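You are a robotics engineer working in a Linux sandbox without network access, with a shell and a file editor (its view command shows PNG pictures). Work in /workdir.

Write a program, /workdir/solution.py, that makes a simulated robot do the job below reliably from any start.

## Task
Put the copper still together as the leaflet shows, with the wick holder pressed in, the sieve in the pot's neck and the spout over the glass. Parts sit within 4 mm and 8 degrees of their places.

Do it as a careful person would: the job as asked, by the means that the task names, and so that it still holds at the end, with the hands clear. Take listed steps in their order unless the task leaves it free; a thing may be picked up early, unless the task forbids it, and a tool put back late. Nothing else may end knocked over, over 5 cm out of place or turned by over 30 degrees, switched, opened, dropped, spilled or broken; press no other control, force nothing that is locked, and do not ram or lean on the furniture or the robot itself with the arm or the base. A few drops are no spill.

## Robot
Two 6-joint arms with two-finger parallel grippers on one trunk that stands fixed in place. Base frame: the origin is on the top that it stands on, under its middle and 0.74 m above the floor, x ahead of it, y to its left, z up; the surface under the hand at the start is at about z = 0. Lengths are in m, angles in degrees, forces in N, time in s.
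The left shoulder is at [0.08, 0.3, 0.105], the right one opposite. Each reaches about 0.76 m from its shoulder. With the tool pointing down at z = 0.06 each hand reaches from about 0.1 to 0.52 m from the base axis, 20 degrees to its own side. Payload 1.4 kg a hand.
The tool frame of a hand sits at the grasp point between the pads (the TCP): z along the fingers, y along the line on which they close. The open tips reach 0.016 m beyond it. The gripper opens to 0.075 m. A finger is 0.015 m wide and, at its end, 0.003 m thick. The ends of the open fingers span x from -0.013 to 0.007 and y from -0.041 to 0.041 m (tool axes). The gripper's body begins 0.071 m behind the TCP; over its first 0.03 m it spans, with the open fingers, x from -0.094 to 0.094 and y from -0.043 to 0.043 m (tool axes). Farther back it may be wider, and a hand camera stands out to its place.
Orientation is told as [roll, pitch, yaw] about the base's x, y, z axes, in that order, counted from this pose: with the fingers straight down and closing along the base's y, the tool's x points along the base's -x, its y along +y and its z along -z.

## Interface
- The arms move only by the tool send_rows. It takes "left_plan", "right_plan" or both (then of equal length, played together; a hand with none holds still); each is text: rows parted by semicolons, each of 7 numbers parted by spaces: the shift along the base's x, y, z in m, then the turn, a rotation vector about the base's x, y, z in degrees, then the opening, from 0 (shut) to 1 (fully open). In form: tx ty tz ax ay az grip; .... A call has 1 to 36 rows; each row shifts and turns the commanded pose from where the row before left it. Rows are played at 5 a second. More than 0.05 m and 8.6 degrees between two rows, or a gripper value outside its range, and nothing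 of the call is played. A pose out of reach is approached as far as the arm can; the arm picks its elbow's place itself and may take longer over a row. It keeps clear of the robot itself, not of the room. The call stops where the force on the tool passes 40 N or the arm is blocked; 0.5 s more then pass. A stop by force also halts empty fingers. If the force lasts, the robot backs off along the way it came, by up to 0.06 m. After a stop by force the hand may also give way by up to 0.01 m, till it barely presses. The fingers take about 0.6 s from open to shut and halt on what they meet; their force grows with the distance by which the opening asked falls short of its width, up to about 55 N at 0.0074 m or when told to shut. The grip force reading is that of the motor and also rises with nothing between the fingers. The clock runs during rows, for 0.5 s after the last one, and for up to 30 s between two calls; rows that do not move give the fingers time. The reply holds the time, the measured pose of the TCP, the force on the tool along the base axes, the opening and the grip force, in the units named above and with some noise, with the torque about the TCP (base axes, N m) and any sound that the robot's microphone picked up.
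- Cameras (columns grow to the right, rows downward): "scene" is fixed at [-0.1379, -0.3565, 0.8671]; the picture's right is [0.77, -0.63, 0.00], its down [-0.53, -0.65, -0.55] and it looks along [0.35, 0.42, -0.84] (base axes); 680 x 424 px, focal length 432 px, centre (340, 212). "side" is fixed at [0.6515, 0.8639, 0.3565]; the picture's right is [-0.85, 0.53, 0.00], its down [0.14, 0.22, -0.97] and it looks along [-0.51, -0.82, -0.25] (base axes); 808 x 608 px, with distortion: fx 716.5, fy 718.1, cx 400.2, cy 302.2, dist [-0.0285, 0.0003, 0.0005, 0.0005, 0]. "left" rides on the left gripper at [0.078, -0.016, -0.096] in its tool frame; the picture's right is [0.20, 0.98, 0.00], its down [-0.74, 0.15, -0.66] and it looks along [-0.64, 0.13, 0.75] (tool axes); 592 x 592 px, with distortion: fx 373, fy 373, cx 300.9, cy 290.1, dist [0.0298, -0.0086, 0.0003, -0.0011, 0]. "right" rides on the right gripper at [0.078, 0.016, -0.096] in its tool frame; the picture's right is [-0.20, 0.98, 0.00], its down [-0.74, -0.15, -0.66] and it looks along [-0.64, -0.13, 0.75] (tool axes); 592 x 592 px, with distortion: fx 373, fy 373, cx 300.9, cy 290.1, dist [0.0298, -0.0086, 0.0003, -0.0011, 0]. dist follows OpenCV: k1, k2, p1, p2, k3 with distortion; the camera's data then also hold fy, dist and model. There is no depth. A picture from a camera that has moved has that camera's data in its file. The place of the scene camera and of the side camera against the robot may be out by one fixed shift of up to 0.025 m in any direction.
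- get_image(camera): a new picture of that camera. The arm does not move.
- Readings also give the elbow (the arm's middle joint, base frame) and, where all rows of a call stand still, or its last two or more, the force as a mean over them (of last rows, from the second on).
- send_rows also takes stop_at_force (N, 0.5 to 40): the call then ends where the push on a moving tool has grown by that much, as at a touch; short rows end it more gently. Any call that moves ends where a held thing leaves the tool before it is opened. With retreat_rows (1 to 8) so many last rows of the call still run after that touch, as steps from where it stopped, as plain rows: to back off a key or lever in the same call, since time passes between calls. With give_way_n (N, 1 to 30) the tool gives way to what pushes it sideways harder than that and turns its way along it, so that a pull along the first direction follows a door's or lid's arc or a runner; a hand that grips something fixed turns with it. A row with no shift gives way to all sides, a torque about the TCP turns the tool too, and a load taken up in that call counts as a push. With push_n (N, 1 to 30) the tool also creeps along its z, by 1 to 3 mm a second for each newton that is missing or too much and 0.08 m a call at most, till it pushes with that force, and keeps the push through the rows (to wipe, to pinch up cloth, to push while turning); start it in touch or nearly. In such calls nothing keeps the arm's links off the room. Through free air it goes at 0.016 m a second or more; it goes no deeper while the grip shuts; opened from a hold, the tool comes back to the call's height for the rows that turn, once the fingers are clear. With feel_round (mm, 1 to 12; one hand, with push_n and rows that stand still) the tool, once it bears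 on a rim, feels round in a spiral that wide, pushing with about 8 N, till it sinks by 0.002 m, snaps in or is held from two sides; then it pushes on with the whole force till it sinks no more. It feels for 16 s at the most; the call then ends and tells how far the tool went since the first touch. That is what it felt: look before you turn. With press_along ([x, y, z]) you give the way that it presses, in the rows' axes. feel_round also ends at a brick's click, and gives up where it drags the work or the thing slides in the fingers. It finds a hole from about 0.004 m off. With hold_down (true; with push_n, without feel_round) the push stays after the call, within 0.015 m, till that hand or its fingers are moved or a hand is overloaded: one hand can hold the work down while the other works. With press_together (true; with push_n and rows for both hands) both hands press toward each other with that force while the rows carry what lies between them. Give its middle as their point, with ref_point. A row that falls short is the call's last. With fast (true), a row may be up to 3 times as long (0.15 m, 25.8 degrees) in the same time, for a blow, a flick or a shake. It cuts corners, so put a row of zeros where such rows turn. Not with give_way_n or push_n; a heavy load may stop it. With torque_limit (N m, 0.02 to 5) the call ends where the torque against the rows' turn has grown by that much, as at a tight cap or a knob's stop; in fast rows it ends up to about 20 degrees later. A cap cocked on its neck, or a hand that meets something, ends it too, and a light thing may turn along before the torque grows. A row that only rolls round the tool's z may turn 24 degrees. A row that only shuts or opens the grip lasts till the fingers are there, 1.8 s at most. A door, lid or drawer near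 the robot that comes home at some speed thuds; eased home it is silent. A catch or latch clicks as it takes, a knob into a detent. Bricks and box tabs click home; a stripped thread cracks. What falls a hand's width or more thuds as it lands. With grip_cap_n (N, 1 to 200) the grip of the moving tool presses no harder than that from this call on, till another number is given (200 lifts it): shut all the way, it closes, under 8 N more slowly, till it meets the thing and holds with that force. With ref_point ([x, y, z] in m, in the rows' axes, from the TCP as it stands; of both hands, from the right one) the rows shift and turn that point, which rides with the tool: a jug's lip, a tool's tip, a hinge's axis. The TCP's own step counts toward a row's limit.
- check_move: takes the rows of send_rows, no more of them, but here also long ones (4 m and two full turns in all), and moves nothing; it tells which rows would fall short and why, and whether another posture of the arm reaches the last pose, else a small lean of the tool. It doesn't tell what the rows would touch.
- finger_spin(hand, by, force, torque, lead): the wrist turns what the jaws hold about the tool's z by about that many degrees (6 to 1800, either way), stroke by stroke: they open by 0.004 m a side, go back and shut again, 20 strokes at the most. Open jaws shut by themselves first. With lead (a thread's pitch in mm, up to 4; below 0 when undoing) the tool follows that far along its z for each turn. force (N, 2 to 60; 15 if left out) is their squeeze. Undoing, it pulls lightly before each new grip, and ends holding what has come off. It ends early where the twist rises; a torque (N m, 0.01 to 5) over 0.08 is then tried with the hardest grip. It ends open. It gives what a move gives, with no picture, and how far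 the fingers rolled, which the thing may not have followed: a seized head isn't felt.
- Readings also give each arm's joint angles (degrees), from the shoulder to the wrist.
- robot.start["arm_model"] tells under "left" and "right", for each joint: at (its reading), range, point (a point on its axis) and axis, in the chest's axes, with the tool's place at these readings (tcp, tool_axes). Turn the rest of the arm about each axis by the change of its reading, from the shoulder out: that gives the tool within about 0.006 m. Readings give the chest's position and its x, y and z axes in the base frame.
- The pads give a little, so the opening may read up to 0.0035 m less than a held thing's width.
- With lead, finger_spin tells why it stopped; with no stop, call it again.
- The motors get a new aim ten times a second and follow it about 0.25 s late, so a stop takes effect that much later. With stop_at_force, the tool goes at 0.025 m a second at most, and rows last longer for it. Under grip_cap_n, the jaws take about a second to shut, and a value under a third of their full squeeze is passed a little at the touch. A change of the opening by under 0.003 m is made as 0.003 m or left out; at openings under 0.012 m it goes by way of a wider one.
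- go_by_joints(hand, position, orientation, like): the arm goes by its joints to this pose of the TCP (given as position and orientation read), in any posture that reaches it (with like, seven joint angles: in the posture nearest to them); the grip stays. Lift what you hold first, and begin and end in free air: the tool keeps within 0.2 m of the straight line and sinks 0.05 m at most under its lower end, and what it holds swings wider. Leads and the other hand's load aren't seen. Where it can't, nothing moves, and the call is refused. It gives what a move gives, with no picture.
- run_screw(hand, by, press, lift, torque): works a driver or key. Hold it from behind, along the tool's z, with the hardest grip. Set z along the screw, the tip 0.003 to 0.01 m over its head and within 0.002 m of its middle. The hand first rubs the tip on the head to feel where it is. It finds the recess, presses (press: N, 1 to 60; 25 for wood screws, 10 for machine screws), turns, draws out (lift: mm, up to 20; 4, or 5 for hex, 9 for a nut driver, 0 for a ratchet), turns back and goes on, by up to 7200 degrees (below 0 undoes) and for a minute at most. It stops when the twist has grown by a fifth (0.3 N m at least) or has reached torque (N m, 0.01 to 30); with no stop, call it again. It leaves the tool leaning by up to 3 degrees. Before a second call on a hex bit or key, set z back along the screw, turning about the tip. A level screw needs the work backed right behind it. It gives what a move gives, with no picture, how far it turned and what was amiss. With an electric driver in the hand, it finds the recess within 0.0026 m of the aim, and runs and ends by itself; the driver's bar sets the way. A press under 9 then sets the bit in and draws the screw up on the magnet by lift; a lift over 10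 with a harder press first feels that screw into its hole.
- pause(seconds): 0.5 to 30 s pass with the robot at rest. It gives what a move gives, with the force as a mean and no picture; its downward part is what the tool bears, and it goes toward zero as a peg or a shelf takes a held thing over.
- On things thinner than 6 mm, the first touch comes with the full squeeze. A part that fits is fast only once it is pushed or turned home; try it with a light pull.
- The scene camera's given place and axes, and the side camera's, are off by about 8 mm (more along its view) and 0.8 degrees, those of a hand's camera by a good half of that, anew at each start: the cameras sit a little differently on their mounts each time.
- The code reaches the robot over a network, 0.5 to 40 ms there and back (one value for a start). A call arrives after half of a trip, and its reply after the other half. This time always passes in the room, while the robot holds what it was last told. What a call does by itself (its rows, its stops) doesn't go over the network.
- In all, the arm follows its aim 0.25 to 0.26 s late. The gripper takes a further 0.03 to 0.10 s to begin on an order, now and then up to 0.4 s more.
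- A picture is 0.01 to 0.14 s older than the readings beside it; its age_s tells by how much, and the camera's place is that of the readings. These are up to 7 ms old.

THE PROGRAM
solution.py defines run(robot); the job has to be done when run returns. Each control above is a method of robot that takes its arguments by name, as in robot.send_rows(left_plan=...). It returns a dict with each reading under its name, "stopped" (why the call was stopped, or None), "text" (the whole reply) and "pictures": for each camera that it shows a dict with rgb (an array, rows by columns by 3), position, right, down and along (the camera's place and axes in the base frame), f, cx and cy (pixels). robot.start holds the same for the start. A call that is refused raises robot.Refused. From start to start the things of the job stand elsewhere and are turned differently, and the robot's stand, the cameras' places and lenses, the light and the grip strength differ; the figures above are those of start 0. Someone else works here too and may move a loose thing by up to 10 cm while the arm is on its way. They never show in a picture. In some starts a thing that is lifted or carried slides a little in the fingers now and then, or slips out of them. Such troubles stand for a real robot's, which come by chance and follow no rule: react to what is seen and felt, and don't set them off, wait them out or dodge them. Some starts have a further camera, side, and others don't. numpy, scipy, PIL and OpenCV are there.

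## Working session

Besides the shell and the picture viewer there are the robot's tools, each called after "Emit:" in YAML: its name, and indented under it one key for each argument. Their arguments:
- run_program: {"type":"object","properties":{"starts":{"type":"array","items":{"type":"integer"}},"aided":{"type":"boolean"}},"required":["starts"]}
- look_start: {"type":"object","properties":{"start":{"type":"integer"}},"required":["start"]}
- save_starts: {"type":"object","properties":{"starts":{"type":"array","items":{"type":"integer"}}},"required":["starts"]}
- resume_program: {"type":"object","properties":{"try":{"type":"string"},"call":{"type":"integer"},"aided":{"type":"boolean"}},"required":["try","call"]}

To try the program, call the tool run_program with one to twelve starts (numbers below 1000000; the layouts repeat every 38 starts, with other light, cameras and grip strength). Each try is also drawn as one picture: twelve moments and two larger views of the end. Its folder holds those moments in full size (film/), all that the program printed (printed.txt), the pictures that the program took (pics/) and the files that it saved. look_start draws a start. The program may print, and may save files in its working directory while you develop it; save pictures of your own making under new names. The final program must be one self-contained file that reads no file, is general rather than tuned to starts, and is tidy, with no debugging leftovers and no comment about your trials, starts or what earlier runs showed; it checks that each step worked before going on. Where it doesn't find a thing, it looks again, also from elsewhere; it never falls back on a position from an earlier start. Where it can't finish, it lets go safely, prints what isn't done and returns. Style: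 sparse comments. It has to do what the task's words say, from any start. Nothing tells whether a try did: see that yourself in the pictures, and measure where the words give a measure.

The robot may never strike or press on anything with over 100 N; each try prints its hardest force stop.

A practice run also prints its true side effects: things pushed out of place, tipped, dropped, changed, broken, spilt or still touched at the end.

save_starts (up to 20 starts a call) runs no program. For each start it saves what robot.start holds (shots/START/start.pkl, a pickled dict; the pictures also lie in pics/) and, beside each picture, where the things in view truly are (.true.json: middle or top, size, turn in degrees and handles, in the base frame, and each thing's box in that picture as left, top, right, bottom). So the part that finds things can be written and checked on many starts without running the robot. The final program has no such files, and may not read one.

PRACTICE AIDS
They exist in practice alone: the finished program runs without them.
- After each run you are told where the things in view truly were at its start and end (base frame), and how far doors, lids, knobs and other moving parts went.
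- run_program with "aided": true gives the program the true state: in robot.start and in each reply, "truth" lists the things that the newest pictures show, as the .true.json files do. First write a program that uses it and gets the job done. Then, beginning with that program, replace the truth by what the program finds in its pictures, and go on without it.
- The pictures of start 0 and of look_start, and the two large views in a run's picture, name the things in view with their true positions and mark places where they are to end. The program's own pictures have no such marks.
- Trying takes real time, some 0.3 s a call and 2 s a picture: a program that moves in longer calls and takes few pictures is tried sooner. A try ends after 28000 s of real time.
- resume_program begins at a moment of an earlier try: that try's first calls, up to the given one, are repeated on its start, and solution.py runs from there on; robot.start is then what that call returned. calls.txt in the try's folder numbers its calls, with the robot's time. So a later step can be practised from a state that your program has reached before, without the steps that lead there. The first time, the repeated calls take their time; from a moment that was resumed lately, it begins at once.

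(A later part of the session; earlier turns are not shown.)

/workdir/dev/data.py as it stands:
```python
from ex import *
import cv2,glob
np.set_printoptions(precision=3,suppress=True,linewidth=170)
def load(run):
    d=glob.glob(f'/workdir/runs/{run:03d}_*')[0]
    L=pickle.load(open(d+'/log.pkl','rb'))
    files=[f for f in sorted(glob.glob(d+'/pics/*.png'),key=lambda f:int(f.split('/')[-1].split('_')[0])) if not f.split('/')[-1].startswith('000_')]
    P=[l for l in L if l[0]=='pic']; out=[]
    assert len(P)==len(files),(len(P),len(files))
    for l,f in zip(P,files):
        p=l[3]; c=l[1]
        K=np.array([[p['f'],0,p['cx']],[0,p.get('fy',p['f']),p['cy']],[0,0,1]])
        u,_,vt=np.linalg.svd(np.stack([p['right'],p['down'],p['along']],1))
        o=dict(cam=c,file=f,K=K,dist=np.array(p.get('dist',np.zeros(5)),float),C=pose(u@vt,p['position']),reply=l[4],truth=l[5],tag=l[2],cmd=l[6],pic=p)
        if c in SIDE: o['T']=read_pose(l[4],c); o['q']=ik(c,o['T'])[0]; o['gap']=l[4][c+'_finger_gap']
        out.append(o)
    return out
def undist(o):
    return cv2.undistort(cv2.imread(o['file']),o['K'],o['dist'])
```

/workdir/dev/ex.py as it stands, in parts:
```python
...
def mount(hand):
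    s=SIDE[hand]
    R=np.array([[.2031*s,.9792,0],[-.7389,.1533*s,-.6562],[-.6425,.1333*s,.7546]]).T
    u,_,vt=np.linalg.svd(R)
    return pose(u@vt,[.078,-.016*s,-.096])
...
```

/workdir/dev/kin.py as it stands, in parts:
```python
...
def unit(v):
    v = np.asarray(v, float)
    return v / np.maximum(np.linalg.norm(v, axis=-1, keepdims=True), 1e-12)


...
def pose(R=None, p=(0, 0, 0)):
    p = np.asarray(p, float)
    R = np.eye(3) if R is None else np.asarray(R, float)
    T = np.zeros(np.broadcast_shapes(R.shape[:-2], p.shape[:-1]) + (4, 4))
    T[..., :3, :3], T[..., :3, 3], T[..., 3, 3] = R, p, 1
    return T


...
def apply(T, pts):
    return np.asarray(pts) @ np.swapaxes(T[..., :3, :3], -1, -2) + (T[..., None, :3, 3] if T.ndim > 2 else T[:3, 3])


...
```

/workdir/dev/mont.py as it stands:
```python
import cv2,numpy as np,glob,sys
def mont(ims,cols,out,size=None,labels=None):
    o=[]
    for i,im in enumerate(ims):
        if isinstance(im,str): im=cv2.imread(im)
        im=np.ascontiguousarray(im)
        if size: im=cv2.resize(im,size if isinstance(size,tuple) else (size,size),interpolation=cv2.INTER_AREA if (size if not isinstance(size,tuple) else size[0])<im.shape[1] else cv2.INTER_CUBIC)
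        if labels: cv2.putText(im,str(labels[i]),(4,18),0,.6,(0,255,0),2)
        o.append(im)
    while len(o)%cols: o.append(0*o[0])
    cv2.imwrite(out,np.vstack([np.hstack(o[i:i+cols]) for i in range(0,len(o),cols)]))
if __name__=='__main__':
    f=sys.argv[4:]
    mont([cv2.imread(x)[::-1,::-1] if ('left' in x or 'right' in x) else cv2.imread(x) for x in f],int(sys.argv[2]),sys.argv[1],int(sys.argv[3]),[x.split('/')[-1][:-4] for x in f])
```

View /workdir/tmp/a.jpg

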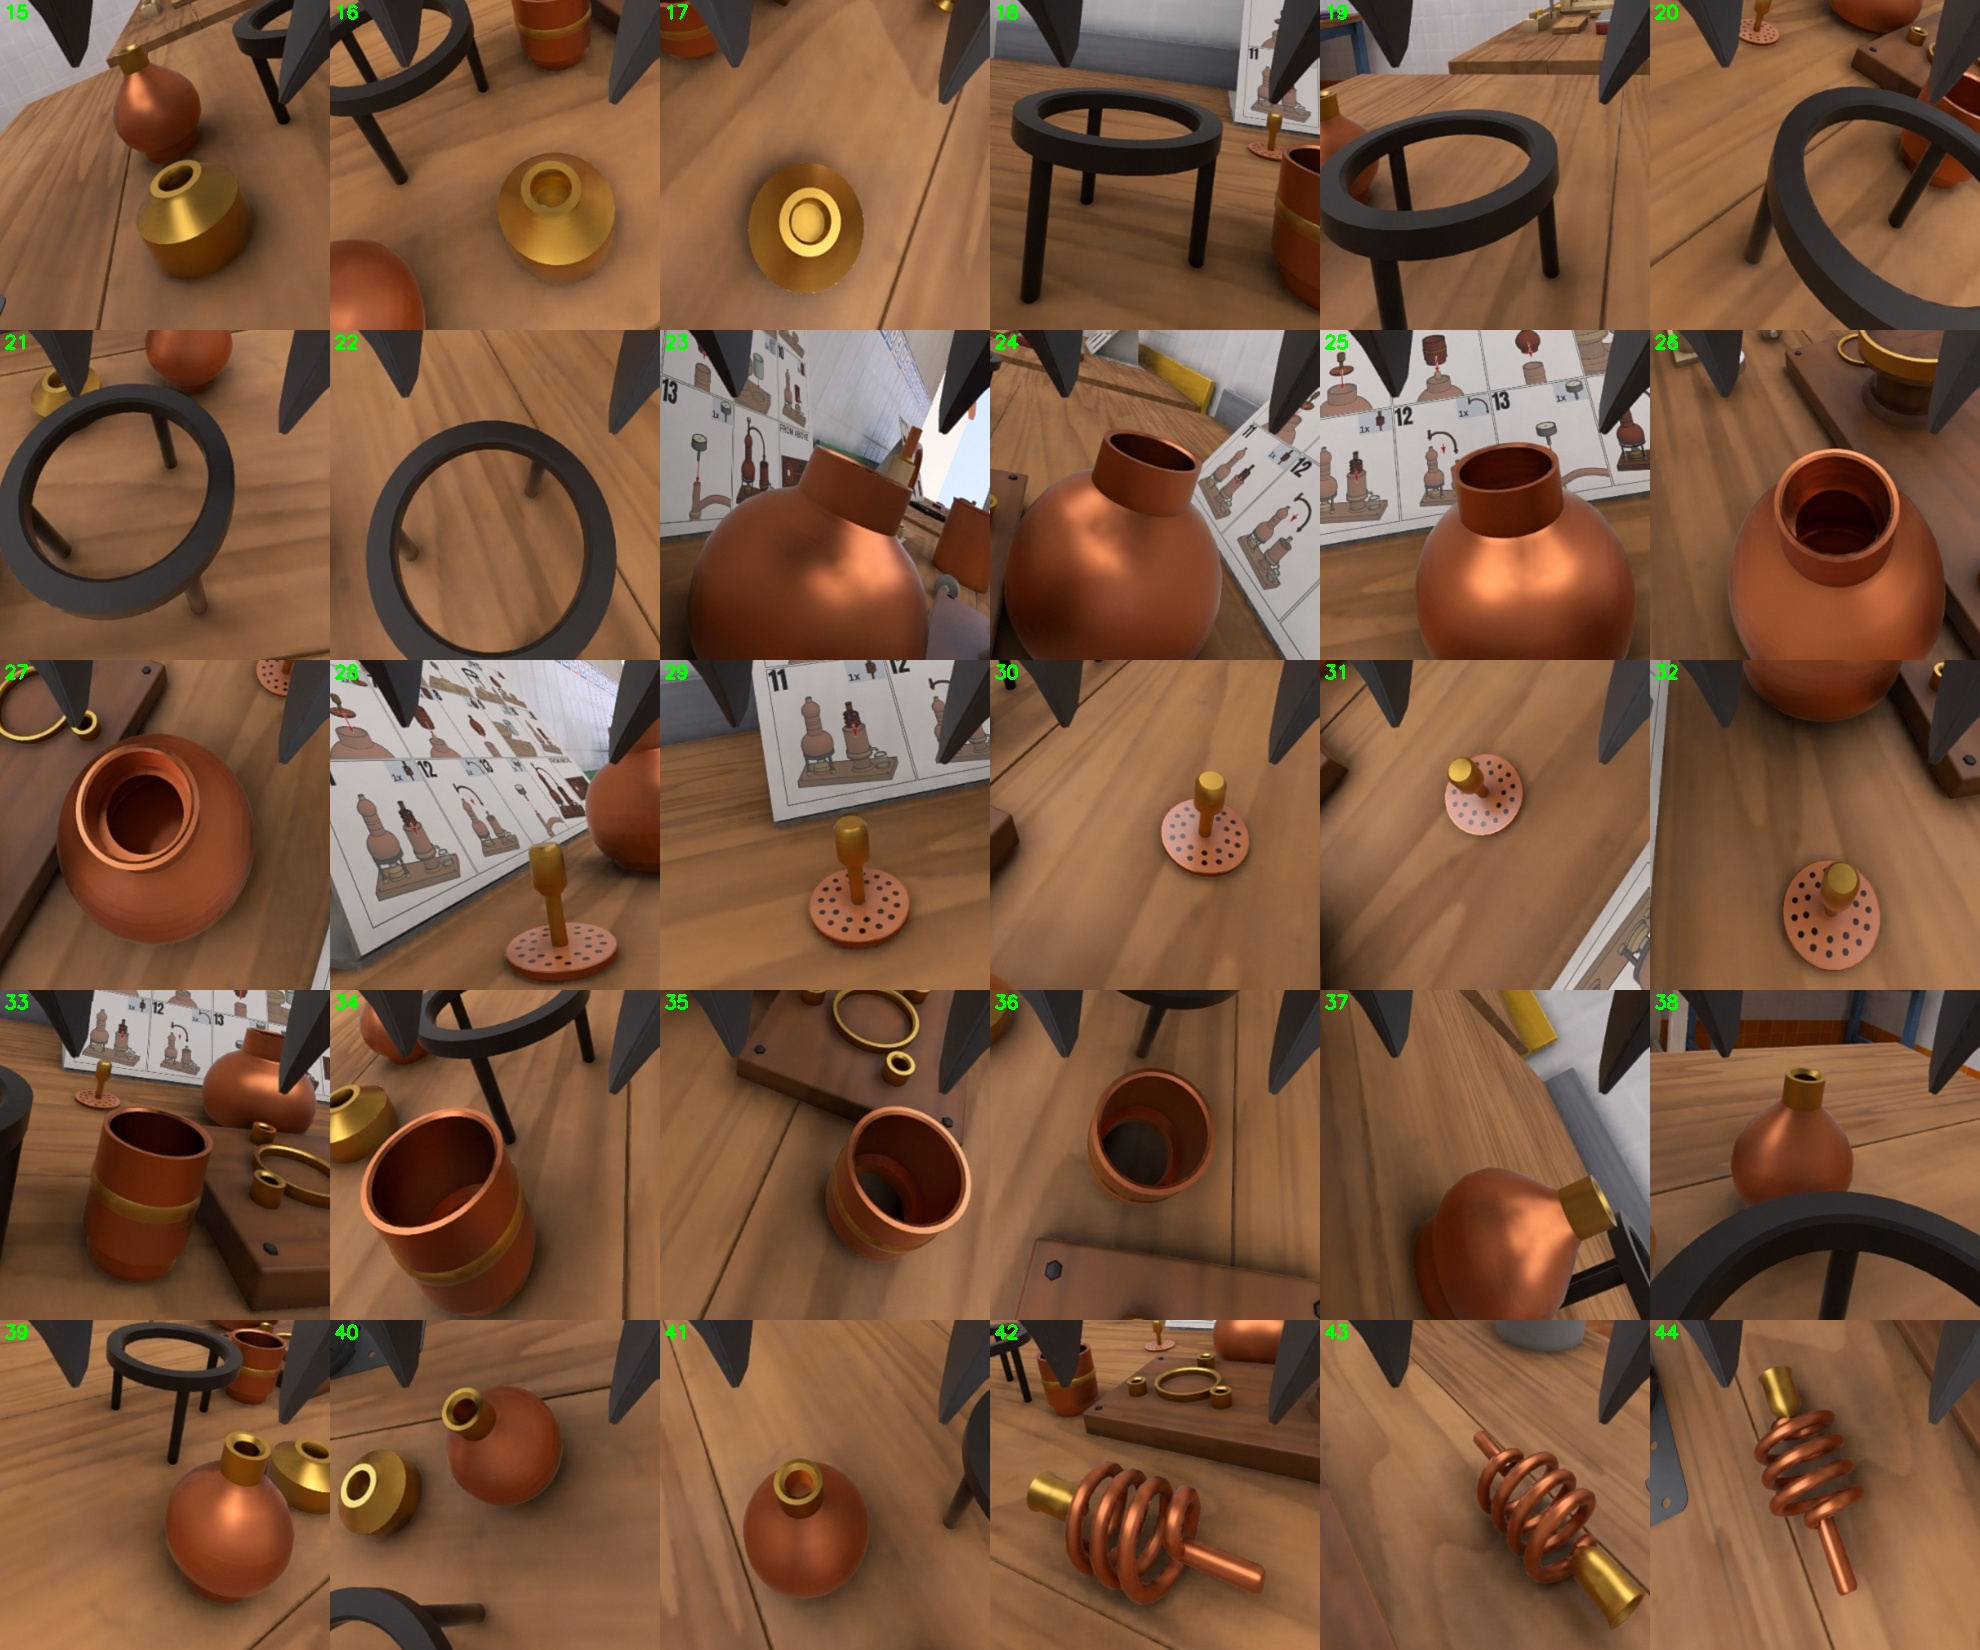

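View /workdir/tmp/b.jpg

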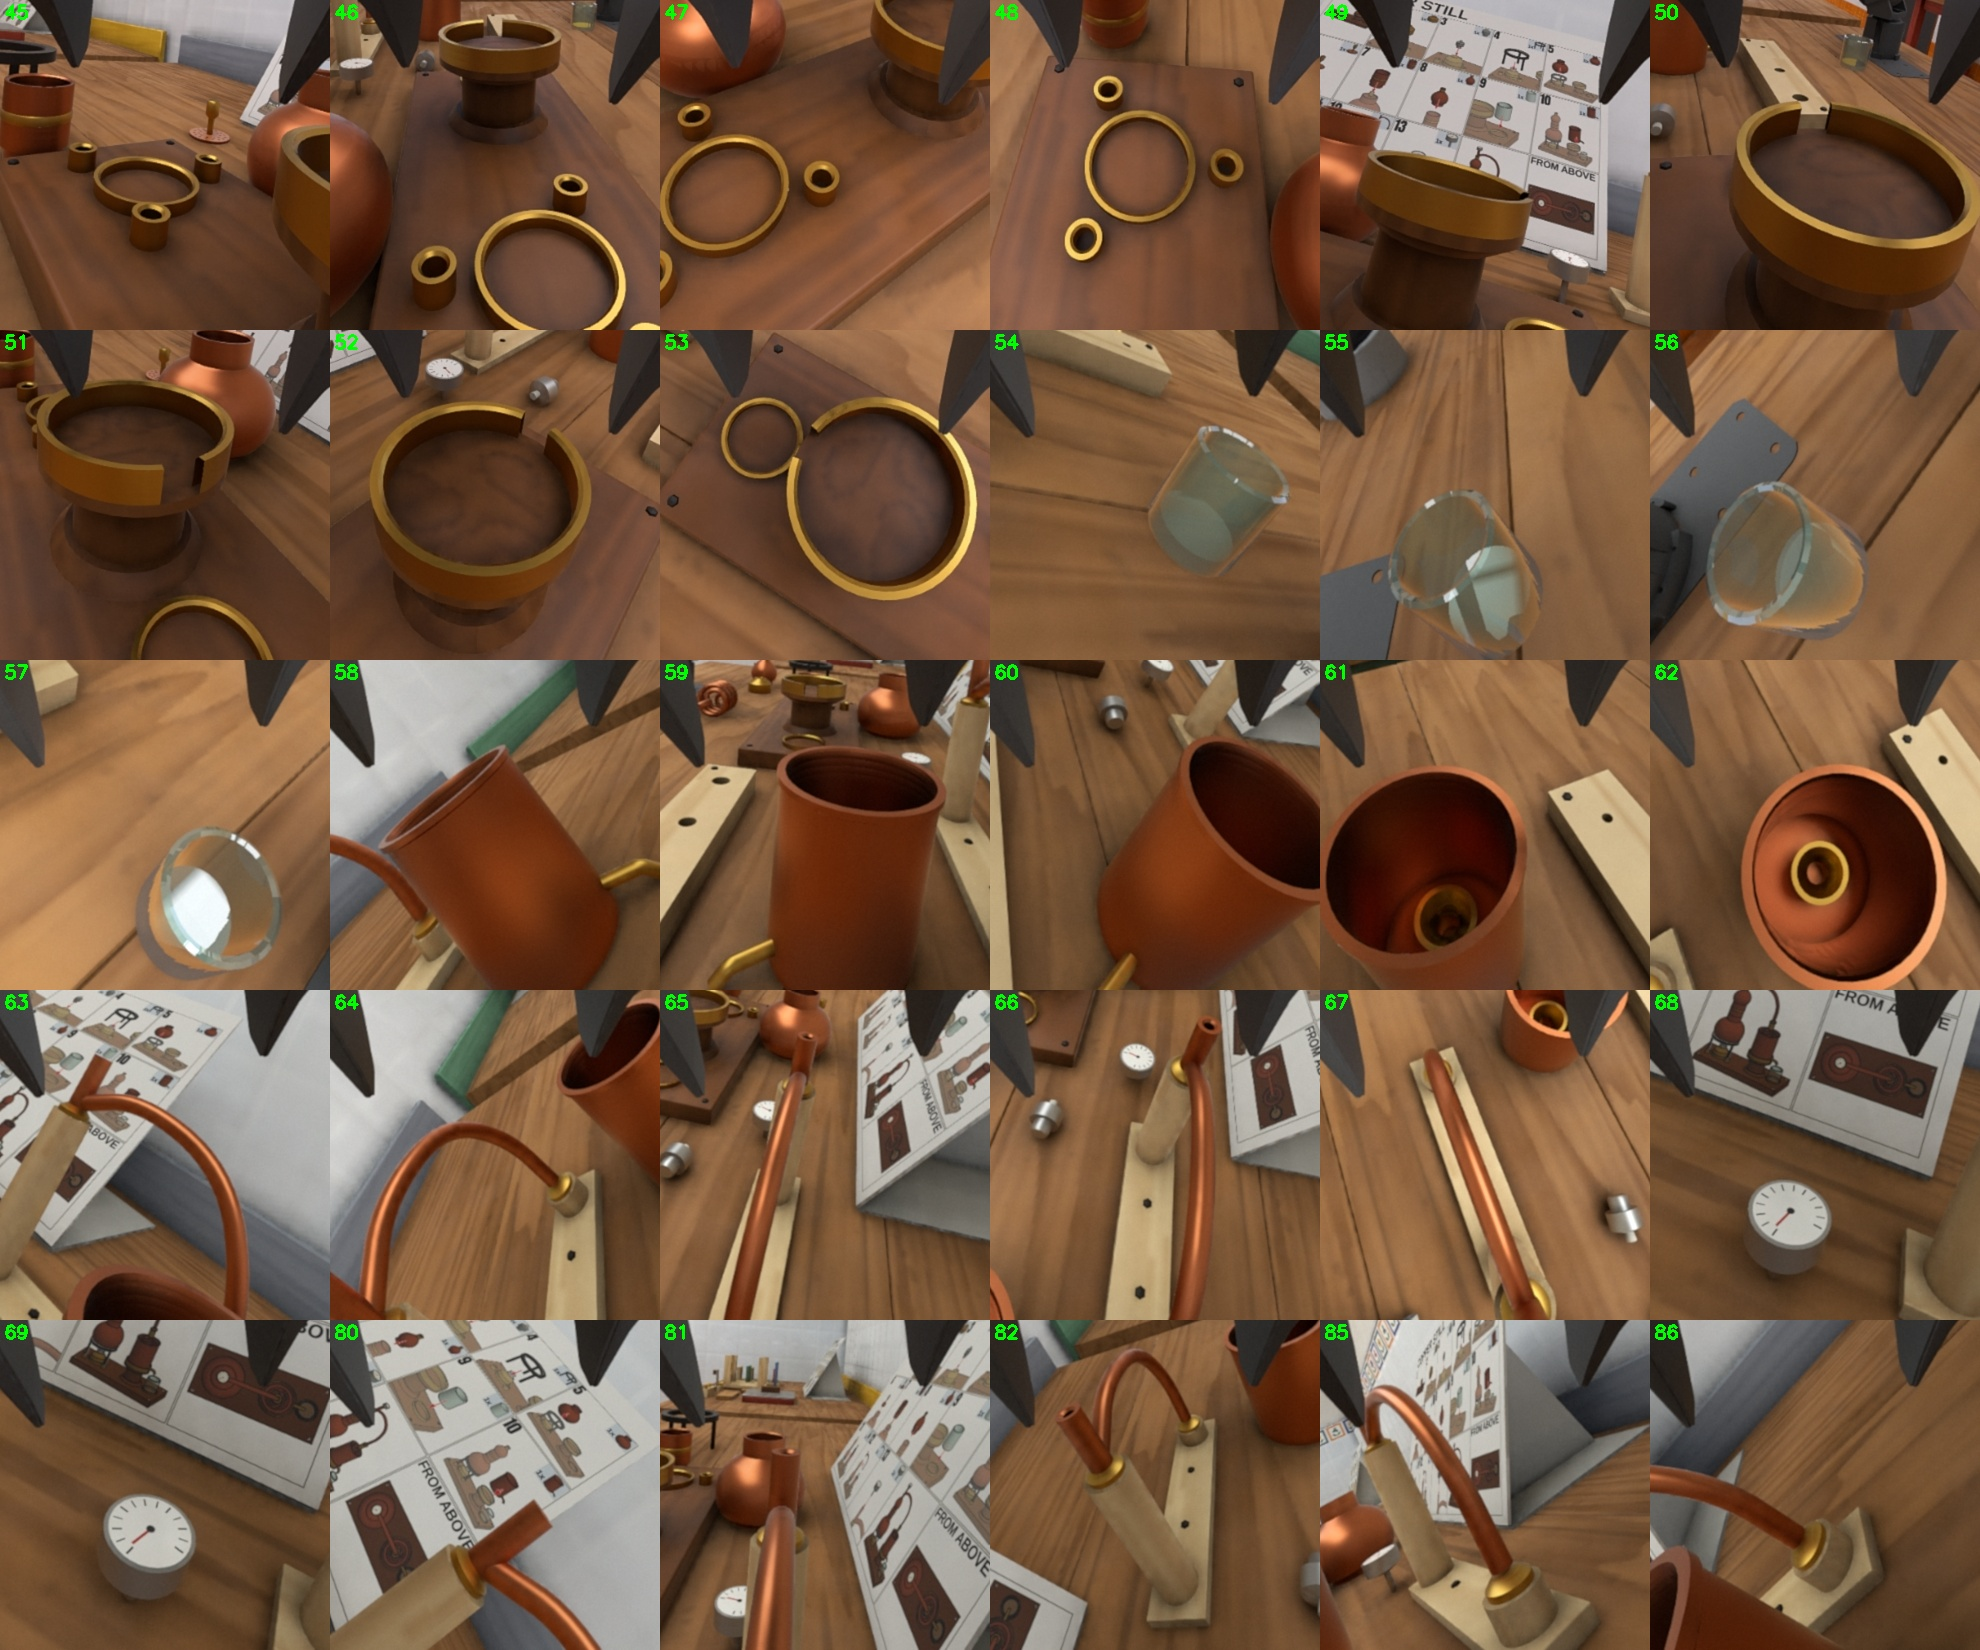

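```bash
cd /workdir/dev; cat >> data.py <<'EOF'
def six(x): return pose(rot(np.asarray(x)[...,3:6]),np.asarray(x)[...,:3])
CAL0={'left':np.r_[np.radians([.339,.877,-1.397,1.043,-.518,-.78]),.00376,-.0006,-.00412,np.radians([.454,.419,.118])],
      'right':np.r_[np.radians([.201,.207,-.02,-.282,-1.799,.606]),-.003723,-.002033,.005094,np.radians([-.088,.181,.414])]}
def cam0(o):
    h=o['cam']; x=CAL0[h]; return fk(h,o['q']+x[:6])@mount(h)@six(x[6:])
def proj(K,C,P):
    v=apply(inv(C),P)@K.T; return v[...,:2]/v[...,2:]
def rect(o,C,c,W=60,Z=(-5,100),s=5,ax=(0,0,1),im=None,step=10):
    ax=unit(ax); c=np.array(c,float); e=unit(np.cross(ax,C[:3,3]-c))
    zz,xx=np.mgrid[Z[1]:Z[0]:-1/s,-W:W:1/s]
    uv=proj(o['K'],C,c+xx[...,None]*1e-3*e+zz[...,None]*1e-3*ax).astype('f')
    im=cv2.remap(undist(o) if im is None else im,uv[...,0],uv[...,1],cv2.INTER_CUBIC)
    im=(255*(im/255)**.7).astype('u1')
    for z in range(-200,300,step):
        for x in range(-200,201,step):
            p=(int((x+W)*s),int((Z[1]-z)*s)); cv2.circle(im,p,1,(0,255,0) if x else (255,255,0),-1)
        cv2.putText(im,str(z),(0,int((Z[1]-z)*s)+4),0,.4,(255,255,255),1)
    return im
def truth_of(o,name): return [t for t in o['truth'] if name in t['name']][0]
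EOF
python3 -c "
from data import *
from mont import mont
V=load(6)
tr={t['name']:t for o in V for t in o['truth']}
def r(i,n,**k):
    c=[t for m,t in tr.items() if n in m][0]['centre']; return rect(V[i],cam0(V[i]),[c[0],c[1],0],**k)
A=dict(W=40,Z=(-10,80),s=5.5)
B=dict(W=55,Z=(-18,105.75),s=4)
ims=[r(15,'burner',**A),r(28,'sieve',**A),r(33,'column',**A),r(37,'dome',**A),r(39,'dome',**A),r(54,'glass',**A),r(49,'thermo',**A),r(69,'thermo',**A),r(18,'trivet',**B),r(23,'pot',**B),r(24,'pot',**B),r(58,'pail',**B),r(59,'pail',**B),r(26,'pot',**B),r(62,'pail',**B),r(36,'column',**A)]
mont(ims,4,'../tmp/a.jpg',size=(440,495))
"
```

```text
(no output)
```

View /workdir/tmp/a.jpg

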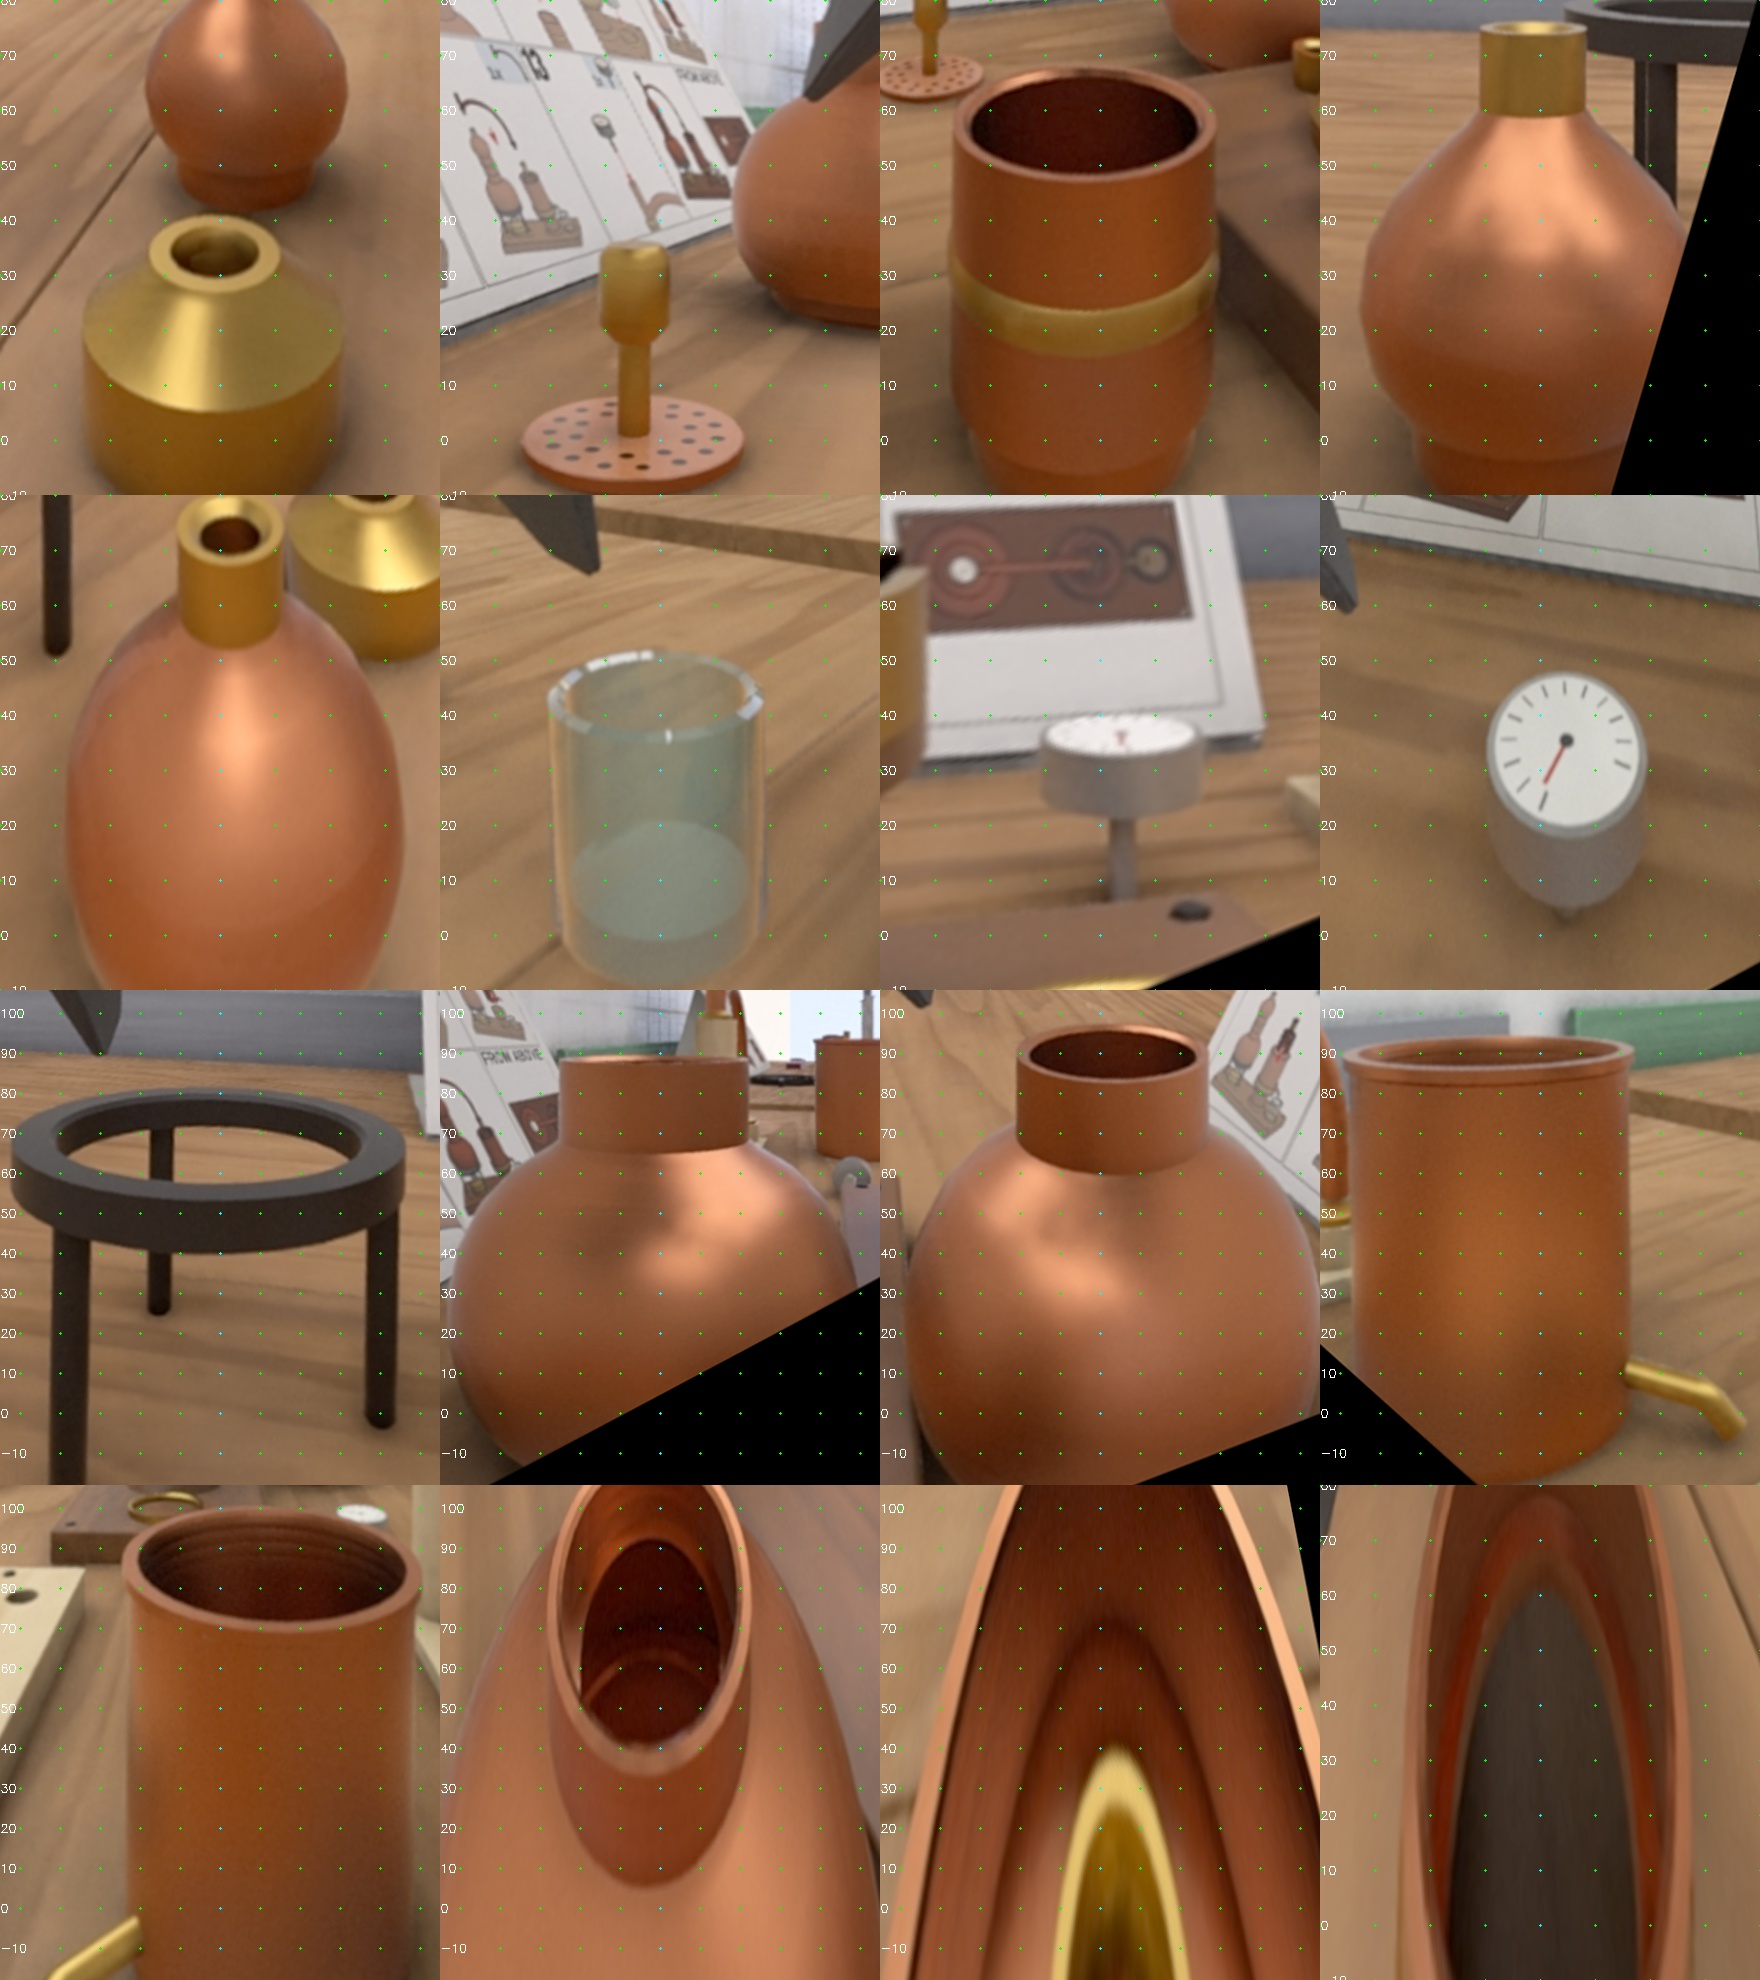

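```bash
cd /workdir/dev; cat > geom.py <<'EOF'
from kin import *
import cv2
from scipy.spatial import ConvexHull, cKDTree

MM = 1e-3


def dot(a, b):
    return (a * b).sum(-1)


def norm(v):
    return np.linalg.norm(v, axis=-1)


def spread(counts):
    """For runs of the given lengths: the run and the fraction along it of each element."""
    counts = np.maximum(np.ceil(counts), 1).astype(int)
    run = np.repeat(np.arange(len(counts)), counts)
    return run, (np.arange(len(run)) - (np.cumsum(counts) - counts)[run] + 0.5) / counts[run]


class Lathe:
    """A turned solid about z. Profile rows: radius, height (mm), and the label of the faces from there on."""

    def __init__(self, profile, at=(0, 0, 0), notch=0.0):
        self.rz = np.array([p[:2] for p in profile], float) * MM
        self.at, self.notch = np.array(at, float) * MM, notch * MM
        labels = [None]
        for p in profile[:-1]:
            labels.append(p[2] if len(p) > 2 else labels[-1])
        self.labels = labels[1:]
        self.step = np.diff(self.rz, axis=0)
        self.normal = unit(self.step[:, ::-1] * [1, -1])
        low, high = self.rz[:, 1].min(), self.rz[:, 1].max()
        self.centre = self.at + [0, 0, (low + high) / 2]
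        self.radius = norm(self.rz - [0, (low + high) / 2]).max()

    def kept(self, x, y):
        return (x < 0) | (abs(y) >= self.notch)

    def hit(self, eye, rays):
        o = eye - self.at
        (r0, z0), (dr, dz) = self.rz[:-1].T, self.step.T
        flat = abs(dz) < 1e-7
        k = dr / np.where(flat, 1, dz)
        aa, ab = dot(rays[:, :2], rays[:, :2])[:, None], (rays[:, :2] @ o[:2])[:, None]
        rise = rays[:, 2:] + 1e-12
        a, b = r0 + k * (o[2] - z0), k * rise
        A, B = aa - b * b, ab - a * b
        disc = B * B - A * (o[:2] @ o[:2] - a * a)
        t = (-B - np.sign(dz) * np.sqrt(np.maximum(disc, 0))) / (A + 1e-18)
        u = np.where(disc > 0, (o[2] + t * rise - z0) / np.where(flat, 1, dz), -1)
        t[:, flat] = (z0[flat] - o[2]) / rise
        r2 = o[:2] @ o[:2] + t[:, flat] * (2 * ab + t[:, flat] * aa)
        u[:, flat] = (np.sqrt(np.maximum(r2, 0)) - r0[flat]) / dr[flat]
        ok = (u >= 0) & (u <= 1) & (t > 0)
        if self.notch:
            ok &= self.kept(o[0] + t * rays[:, :1], o[1] + t * rays[:, 1:2])
        t[~ok] = np.inf
        face = t.argmin(1)
        return t[np.arange(len(t)), face], face

    def point(self, key):
        index = np.arange(len(self.rz))
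        r, z = np.interp(key[:, 0], index, self.rz[:, 0]), np.interp(key[:, 0], index, self.rz[:, 1])
        return np.c_[r * np.cos(key[:, 1]), r * np.sin(key[:, 1]), z] + self.at

    def edges(self, eye, spacing):
        o = eye - self.at
        far, bearing = np.hypot(o[0], o[1]), np.arctan2(o[1], o[0])
        r, z = self.rz[:-1].T
        n, before = self.normal, np.roll(self.normal, 1, 0)
        i, u = spread(2 * np.pi * r / spacing)
        turn = 2 * np.pi * u
        view = np.c_[far * np.cos(turn - bearing) - r[i], o[2] - z[i]]
        f1, f0 = dot(view, n[i]) > 0, dot(view, before[i]) > 0
        crease = (dot(n, before) < 0.8) | (np.array(self.labels) != np.roll(self.labels, 1))
        ok = (r[i] > 0) & ((f1 != f0) | (f1 & crease[i]))
        i, turn = i[ok], turn[ok]
        c = (r - n[:, 1] * (o[2] - z) / (n[:, 0] + 1e-12)) / (far + 1e-12)
        j, u = spread(norm(self.step) / spacing)
        j, u = j[abs(c[j]) < 1], u[abs(c[j]) < 1]
        side = bearing + np.r_[np.arccos(c[j]), -np.arccos(c[j])]
        j, u = np.tile(j, 2), np.tile(u, 2)
        key = np.c_[np.r_[i, j + u], np.r_[turn, side]]
        along = np.r_[np.c_[-np.sin(turn), np.cos(turn), 0 * turn],
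                      unit(np.c_[self.step[j, 0] * np.cos(side), self.step[j, 0] * np.sin(side), self.step[j, 1]])]
        out = np.r_[unit(n + before)[i], n[j]]
        out = np.c_[out[:, 0] * np.cos(key[:, 1]), out[:, 0] * np.sin(key[:, 1]), out[:, 1]]
        ok = self.kept(*(self.point(key) - self.at).T[:2])
        return key[ok], along[ok], out[ok]


class Tube:
    """A round tube along a path (mm)."""

    def __init__(self, path, radius, label):
        self.path, self.bore, self.labels = np.array(path, float) * MM, radius * MM, [label]
        self.beads = self.point(self.keys(0.35 * self.bore))
        self.centre = (self.path.min(0) + self.path.max(0)) / 2
        self.radius = norm(self.path - self.centre).max() + self.bore

    def keys(self, spacing):
        length = np.r_[0, np.cumsum(norm(np.diff(self.path, axis=0)))]
        s = np.interp(np.linspace(0, length[-1], int(length[-1] / spacing) + 2), length, np.arange(len(length)))
        return np.c_[s, np.zeros((len(s), 3))]

    def point(self, key):
        index = np.arange(len(self.path))
        return np.stack([np.interp(key[:, 0], index, a) for a in self.path.T], 1) + self.bore * key[:, 1:]

    def hit(self, eye, rays):
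        c = self.beads - eye
        mid = rays @ c.T
        disc = mid * mid - (dot(c, c) - self.bore ** 2)
        i, j = np.nonzero((disc > 0) & (mid > 0))
        t = np.full(len(rays), np.inf)
        np.minimum.at(t, i, mid[i, j] - np.sqrt(disc[i, j]))
        return t, np.zeros(len(t), int)

    def edges(self, eye, spacing):
        key = self.keys(spacing)
        mid = self.point(key)
        along = unit(np.gradient(mid, axis=0))
        view = eye - mid - along * dot(eye - mid, along)[:, None]
        lean = np.minimum(self.bore / norm(view), 1)[:, None]
        side = np.cross(along, unit(view)) * np.sqrt(1 - lean ** 2)
        out = np.r_[unit(view) * lean + side, unit(view) * lean - side]
        return np.c_[np.tile(key[:, 0], 2), out], np.r_[along, along], out


class Hull:
    """The convex hull of some corners (mm)."""

    def __init__(self, corners, label):
        self.corners, self.labels = np.array(corners, float) * MM, [label]
        hull = ConvexHull(self.corners)
        self.planes = np.unique(hull.equations.round(9), axis=0)
        n = hull.equations[:, :3]
        sides = [(*np.delete(hull.simplices[f], k), f, g) for f in range(len(n))
                 for k, g in enumerate(hull.neighbors[f]) if f < g and n[f] @ n[g] < 0.9999]
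        self.ends, self.faces = np.array(sides)[:, :2], n[np.array(sides)[:, 2:]]
        self.centre = (self.corners.min(0) + self.corners.max(0)) / 2
        self.radius = norm(self.corners - self.centre).max()

    def point(self, key):
        a, b = self.corners[key[:, 0].astype(int)], self.corners[key[:, 1].astype(int)]
        return a + (b - a) * key[:, 2:]

    def hit(self, eye, rays):
        rate = rays @ self.planes[:, :3].T + 1e-15
        t = -(self.planes[:, :3] @ eye + self.planes[:, 3]) / rate
        near, far = np.where(rate < 0, t, -np.inf).max(1), np.where(rate > 0, t, np.inf).min(1)
        return np.where((near < far) & (near > 0), near, np.inf), np.zeros(len(t), int)

    def edges(self, eye, spacing):
        a, b = self.corners[self.ends.T]
        front = dot(self.faces, (eye - a)[:, None]) > 0
        shown = (front[:, 0] != front[:, 1]) | (front[:, 0] & (dot(self.faces[:, 0], self.faces[:, 1]) < 0.8))
        i, u = spread(norm(b - a) / spacing)
        i, u = i[shown[i]], u[shown[i]]
        return np.c_[self.ends[i], u], unit(b - a)[i], unit(self.faces.sum(1))[i]


def box(xs, ys, zs, label):
    return Hull([(x, y, z) for x in xs for y in ys for z in zs], label)


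def cast(solids, eye, rays):
    """Distance to the first face that each ray meets, and that face's solid and number."""
    best, which = np.full(len(rays), np.inf), np.full((len(rays), 2), -1)
    for k, solid in enumerate(solids):
        c = solid.centre - eye
        mid = rays @ c
        near = np.flatnonzero((c @ c - mid * mid < solid.radius ** 2) & (mid > -solid.radius))
        if len(near):
            t, face = solid.hit(eye, rays[near])
            nearer = t < best[near]
            near = near[nearer]
            best[near], which[near, 0], which[near, 1] = t[nearer], k, face[nearer]
    return best, which


def hidden(solids, eye, points):
    return cast(solids, eye, unit(points - eye))[0] < norm(points - eye) - 0.2 * MM


def edgels(rgb):
    """Sub-pixel edge points: place, normal and contrast."""
    im = cv2.GaussianBlur(np.sqrt(rgb.astype(np.float32) / 255), (0, 0), 0.9)
    im = im @ np.array([[0.4, 1.3, 0.6], [0.5, -1.3, 0.6], [0.2, 0, -1.2]], np.float32)
    gx, gy = cv2.Scharr(im, -1, 1, 0, scale=1 / 32), cv2.Scharr(im, -1, 0, 1, scale=1 / 32)
    xx, yy, xy = dot(gx, gx), dot(gy, gy), dot(gx, gy)
    size = np.sqrt((xx + yy + np.hypot(xx - yy, 2 * xy)) / 2)
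    size[:3], size[-3:], size[:, :3], size[:, -3:] = 0, 0, 0, 0
    floor = max(0.005, 2.2 * float(np.median(size)))
    y, x = np.nonzero(size > floor)
    angle = np.arctan2(2 * xy[y, x], xx[y, x] - yy[y, x]) / 2
    n, p, mid = np.c_[np.cos(angle), np.sin(angle)], np.c_[x, y].astype(np.float32), size[y, x]
    step = n / abs(n).max(1, keepdims=True)
    a, b = sample(size, p - step), sample(size, p + step)
    ok = (mid > a) & (mid >= b) & (np.minimum(a, b) > 0)
    a, b, mid = np.log(a[ok]), np.log(b[ok]), np.log(mid[ok])
    return p[ok] + step[ok] * (0.5 * (a - b) / (a + b - 2 * mid - 1e-9))[:, None], n[ok], np.exp(mid) / floor


def sample(im, p):
    """Bilinear values of a picture at the points p (column, row)."""
    x, y = np.clip(p[..., 0], 0, im.shape[1] - 1.001), np.clip(p[..., 1], 0, im.shape[0] - 1.001)
    i, j = y.astype(int), x.astype(int)
    u, v = x - j, y - i
    if im.ndim == 3:
        u, v = u[..., None], v[..., None]
    return (im[i, j] * (1 - u) + im[i, j + 1] * u) * (1 - v) + (im[i + 1, j] * (1 - u) + im[i + 1, j + 1] * u) * v
EOF
python3 -c "
from data import *
from mont import mont
V=load(6)
def top(i,z,c,W=60,H=None,s=4):
    H=H or W; o=V[i]; yy,xx=np.mgrid[H:-H:-1/s,W:-W:-1/s]
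    uv=proj(o['K'],cam0(o),np.stack([c[0]+yy*1e-3,c[1]+xx*1e-3,0*xx+z],-1)).astype('f')
    im=cv2.remap(undist(o),uv[...,0],uv[...,1],cv2.INTER_CUBIC); im=(255*(im/255)**.7).astype('u1')
    for a in range(-300,301,10):
        for b in range(-300,301,10): cv2.circle(im,(int((W-a)*s),int((H-b)*s)),1 if a%50 or b%50 else 3,(0,255,0) if a or b else (255,255,0),-1)
    return im
def side(i,x,c,W,Z,s):
    o=V[i]; zz,yy=np.mgrid[Z[1]:Z[0]:-1/s,W:-W:-1/s]
    uv=proj(o['K'],cam0(o),np.stack([x+0*yy,c+yy*1e-3,zz*1e-3],-1)).astype('f')
    im=cv2.remap(undist(o),uv[...,0],uv[...,1],cv2.INTER_CUBIC); im=(255*(im/255)**.7).astype('u1')
    for a in range(-300,301,10):
        for b in range(-300,301,10): cv2.circle(im,(int((W-a)*s),int((Z[1]-b)*s)),1 if a%50 or b%50 else 3,(0,255,0) if a or b else (255,255,0),-1)
    return im
A=dict(W=110,H=80,s=3)
ims=[top(48,.02,[.32,.2],**A),top(53,.02,[.32,.03],**A),top(53,.075,[.32,.03],**A),top(79,.012,[.25,-.14],**A),top(84,.008,[.47,-.135],**A),side(63,.47,-.135,110,(-5,155),3),top(44,.024,[.176,.186],W=73.3,H=53.3,s=4.5),top(42,.024,[.176,.186],W=73.3,H=53.3,s=4.5),rect(V[49],cam0(V[49]),[.32,.07,0],73.3,(-10,96.6),4.5)]
mont(ims,3,'../tmp/a.jpg',size=(660,480))
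"
```

```text
(no output)
```

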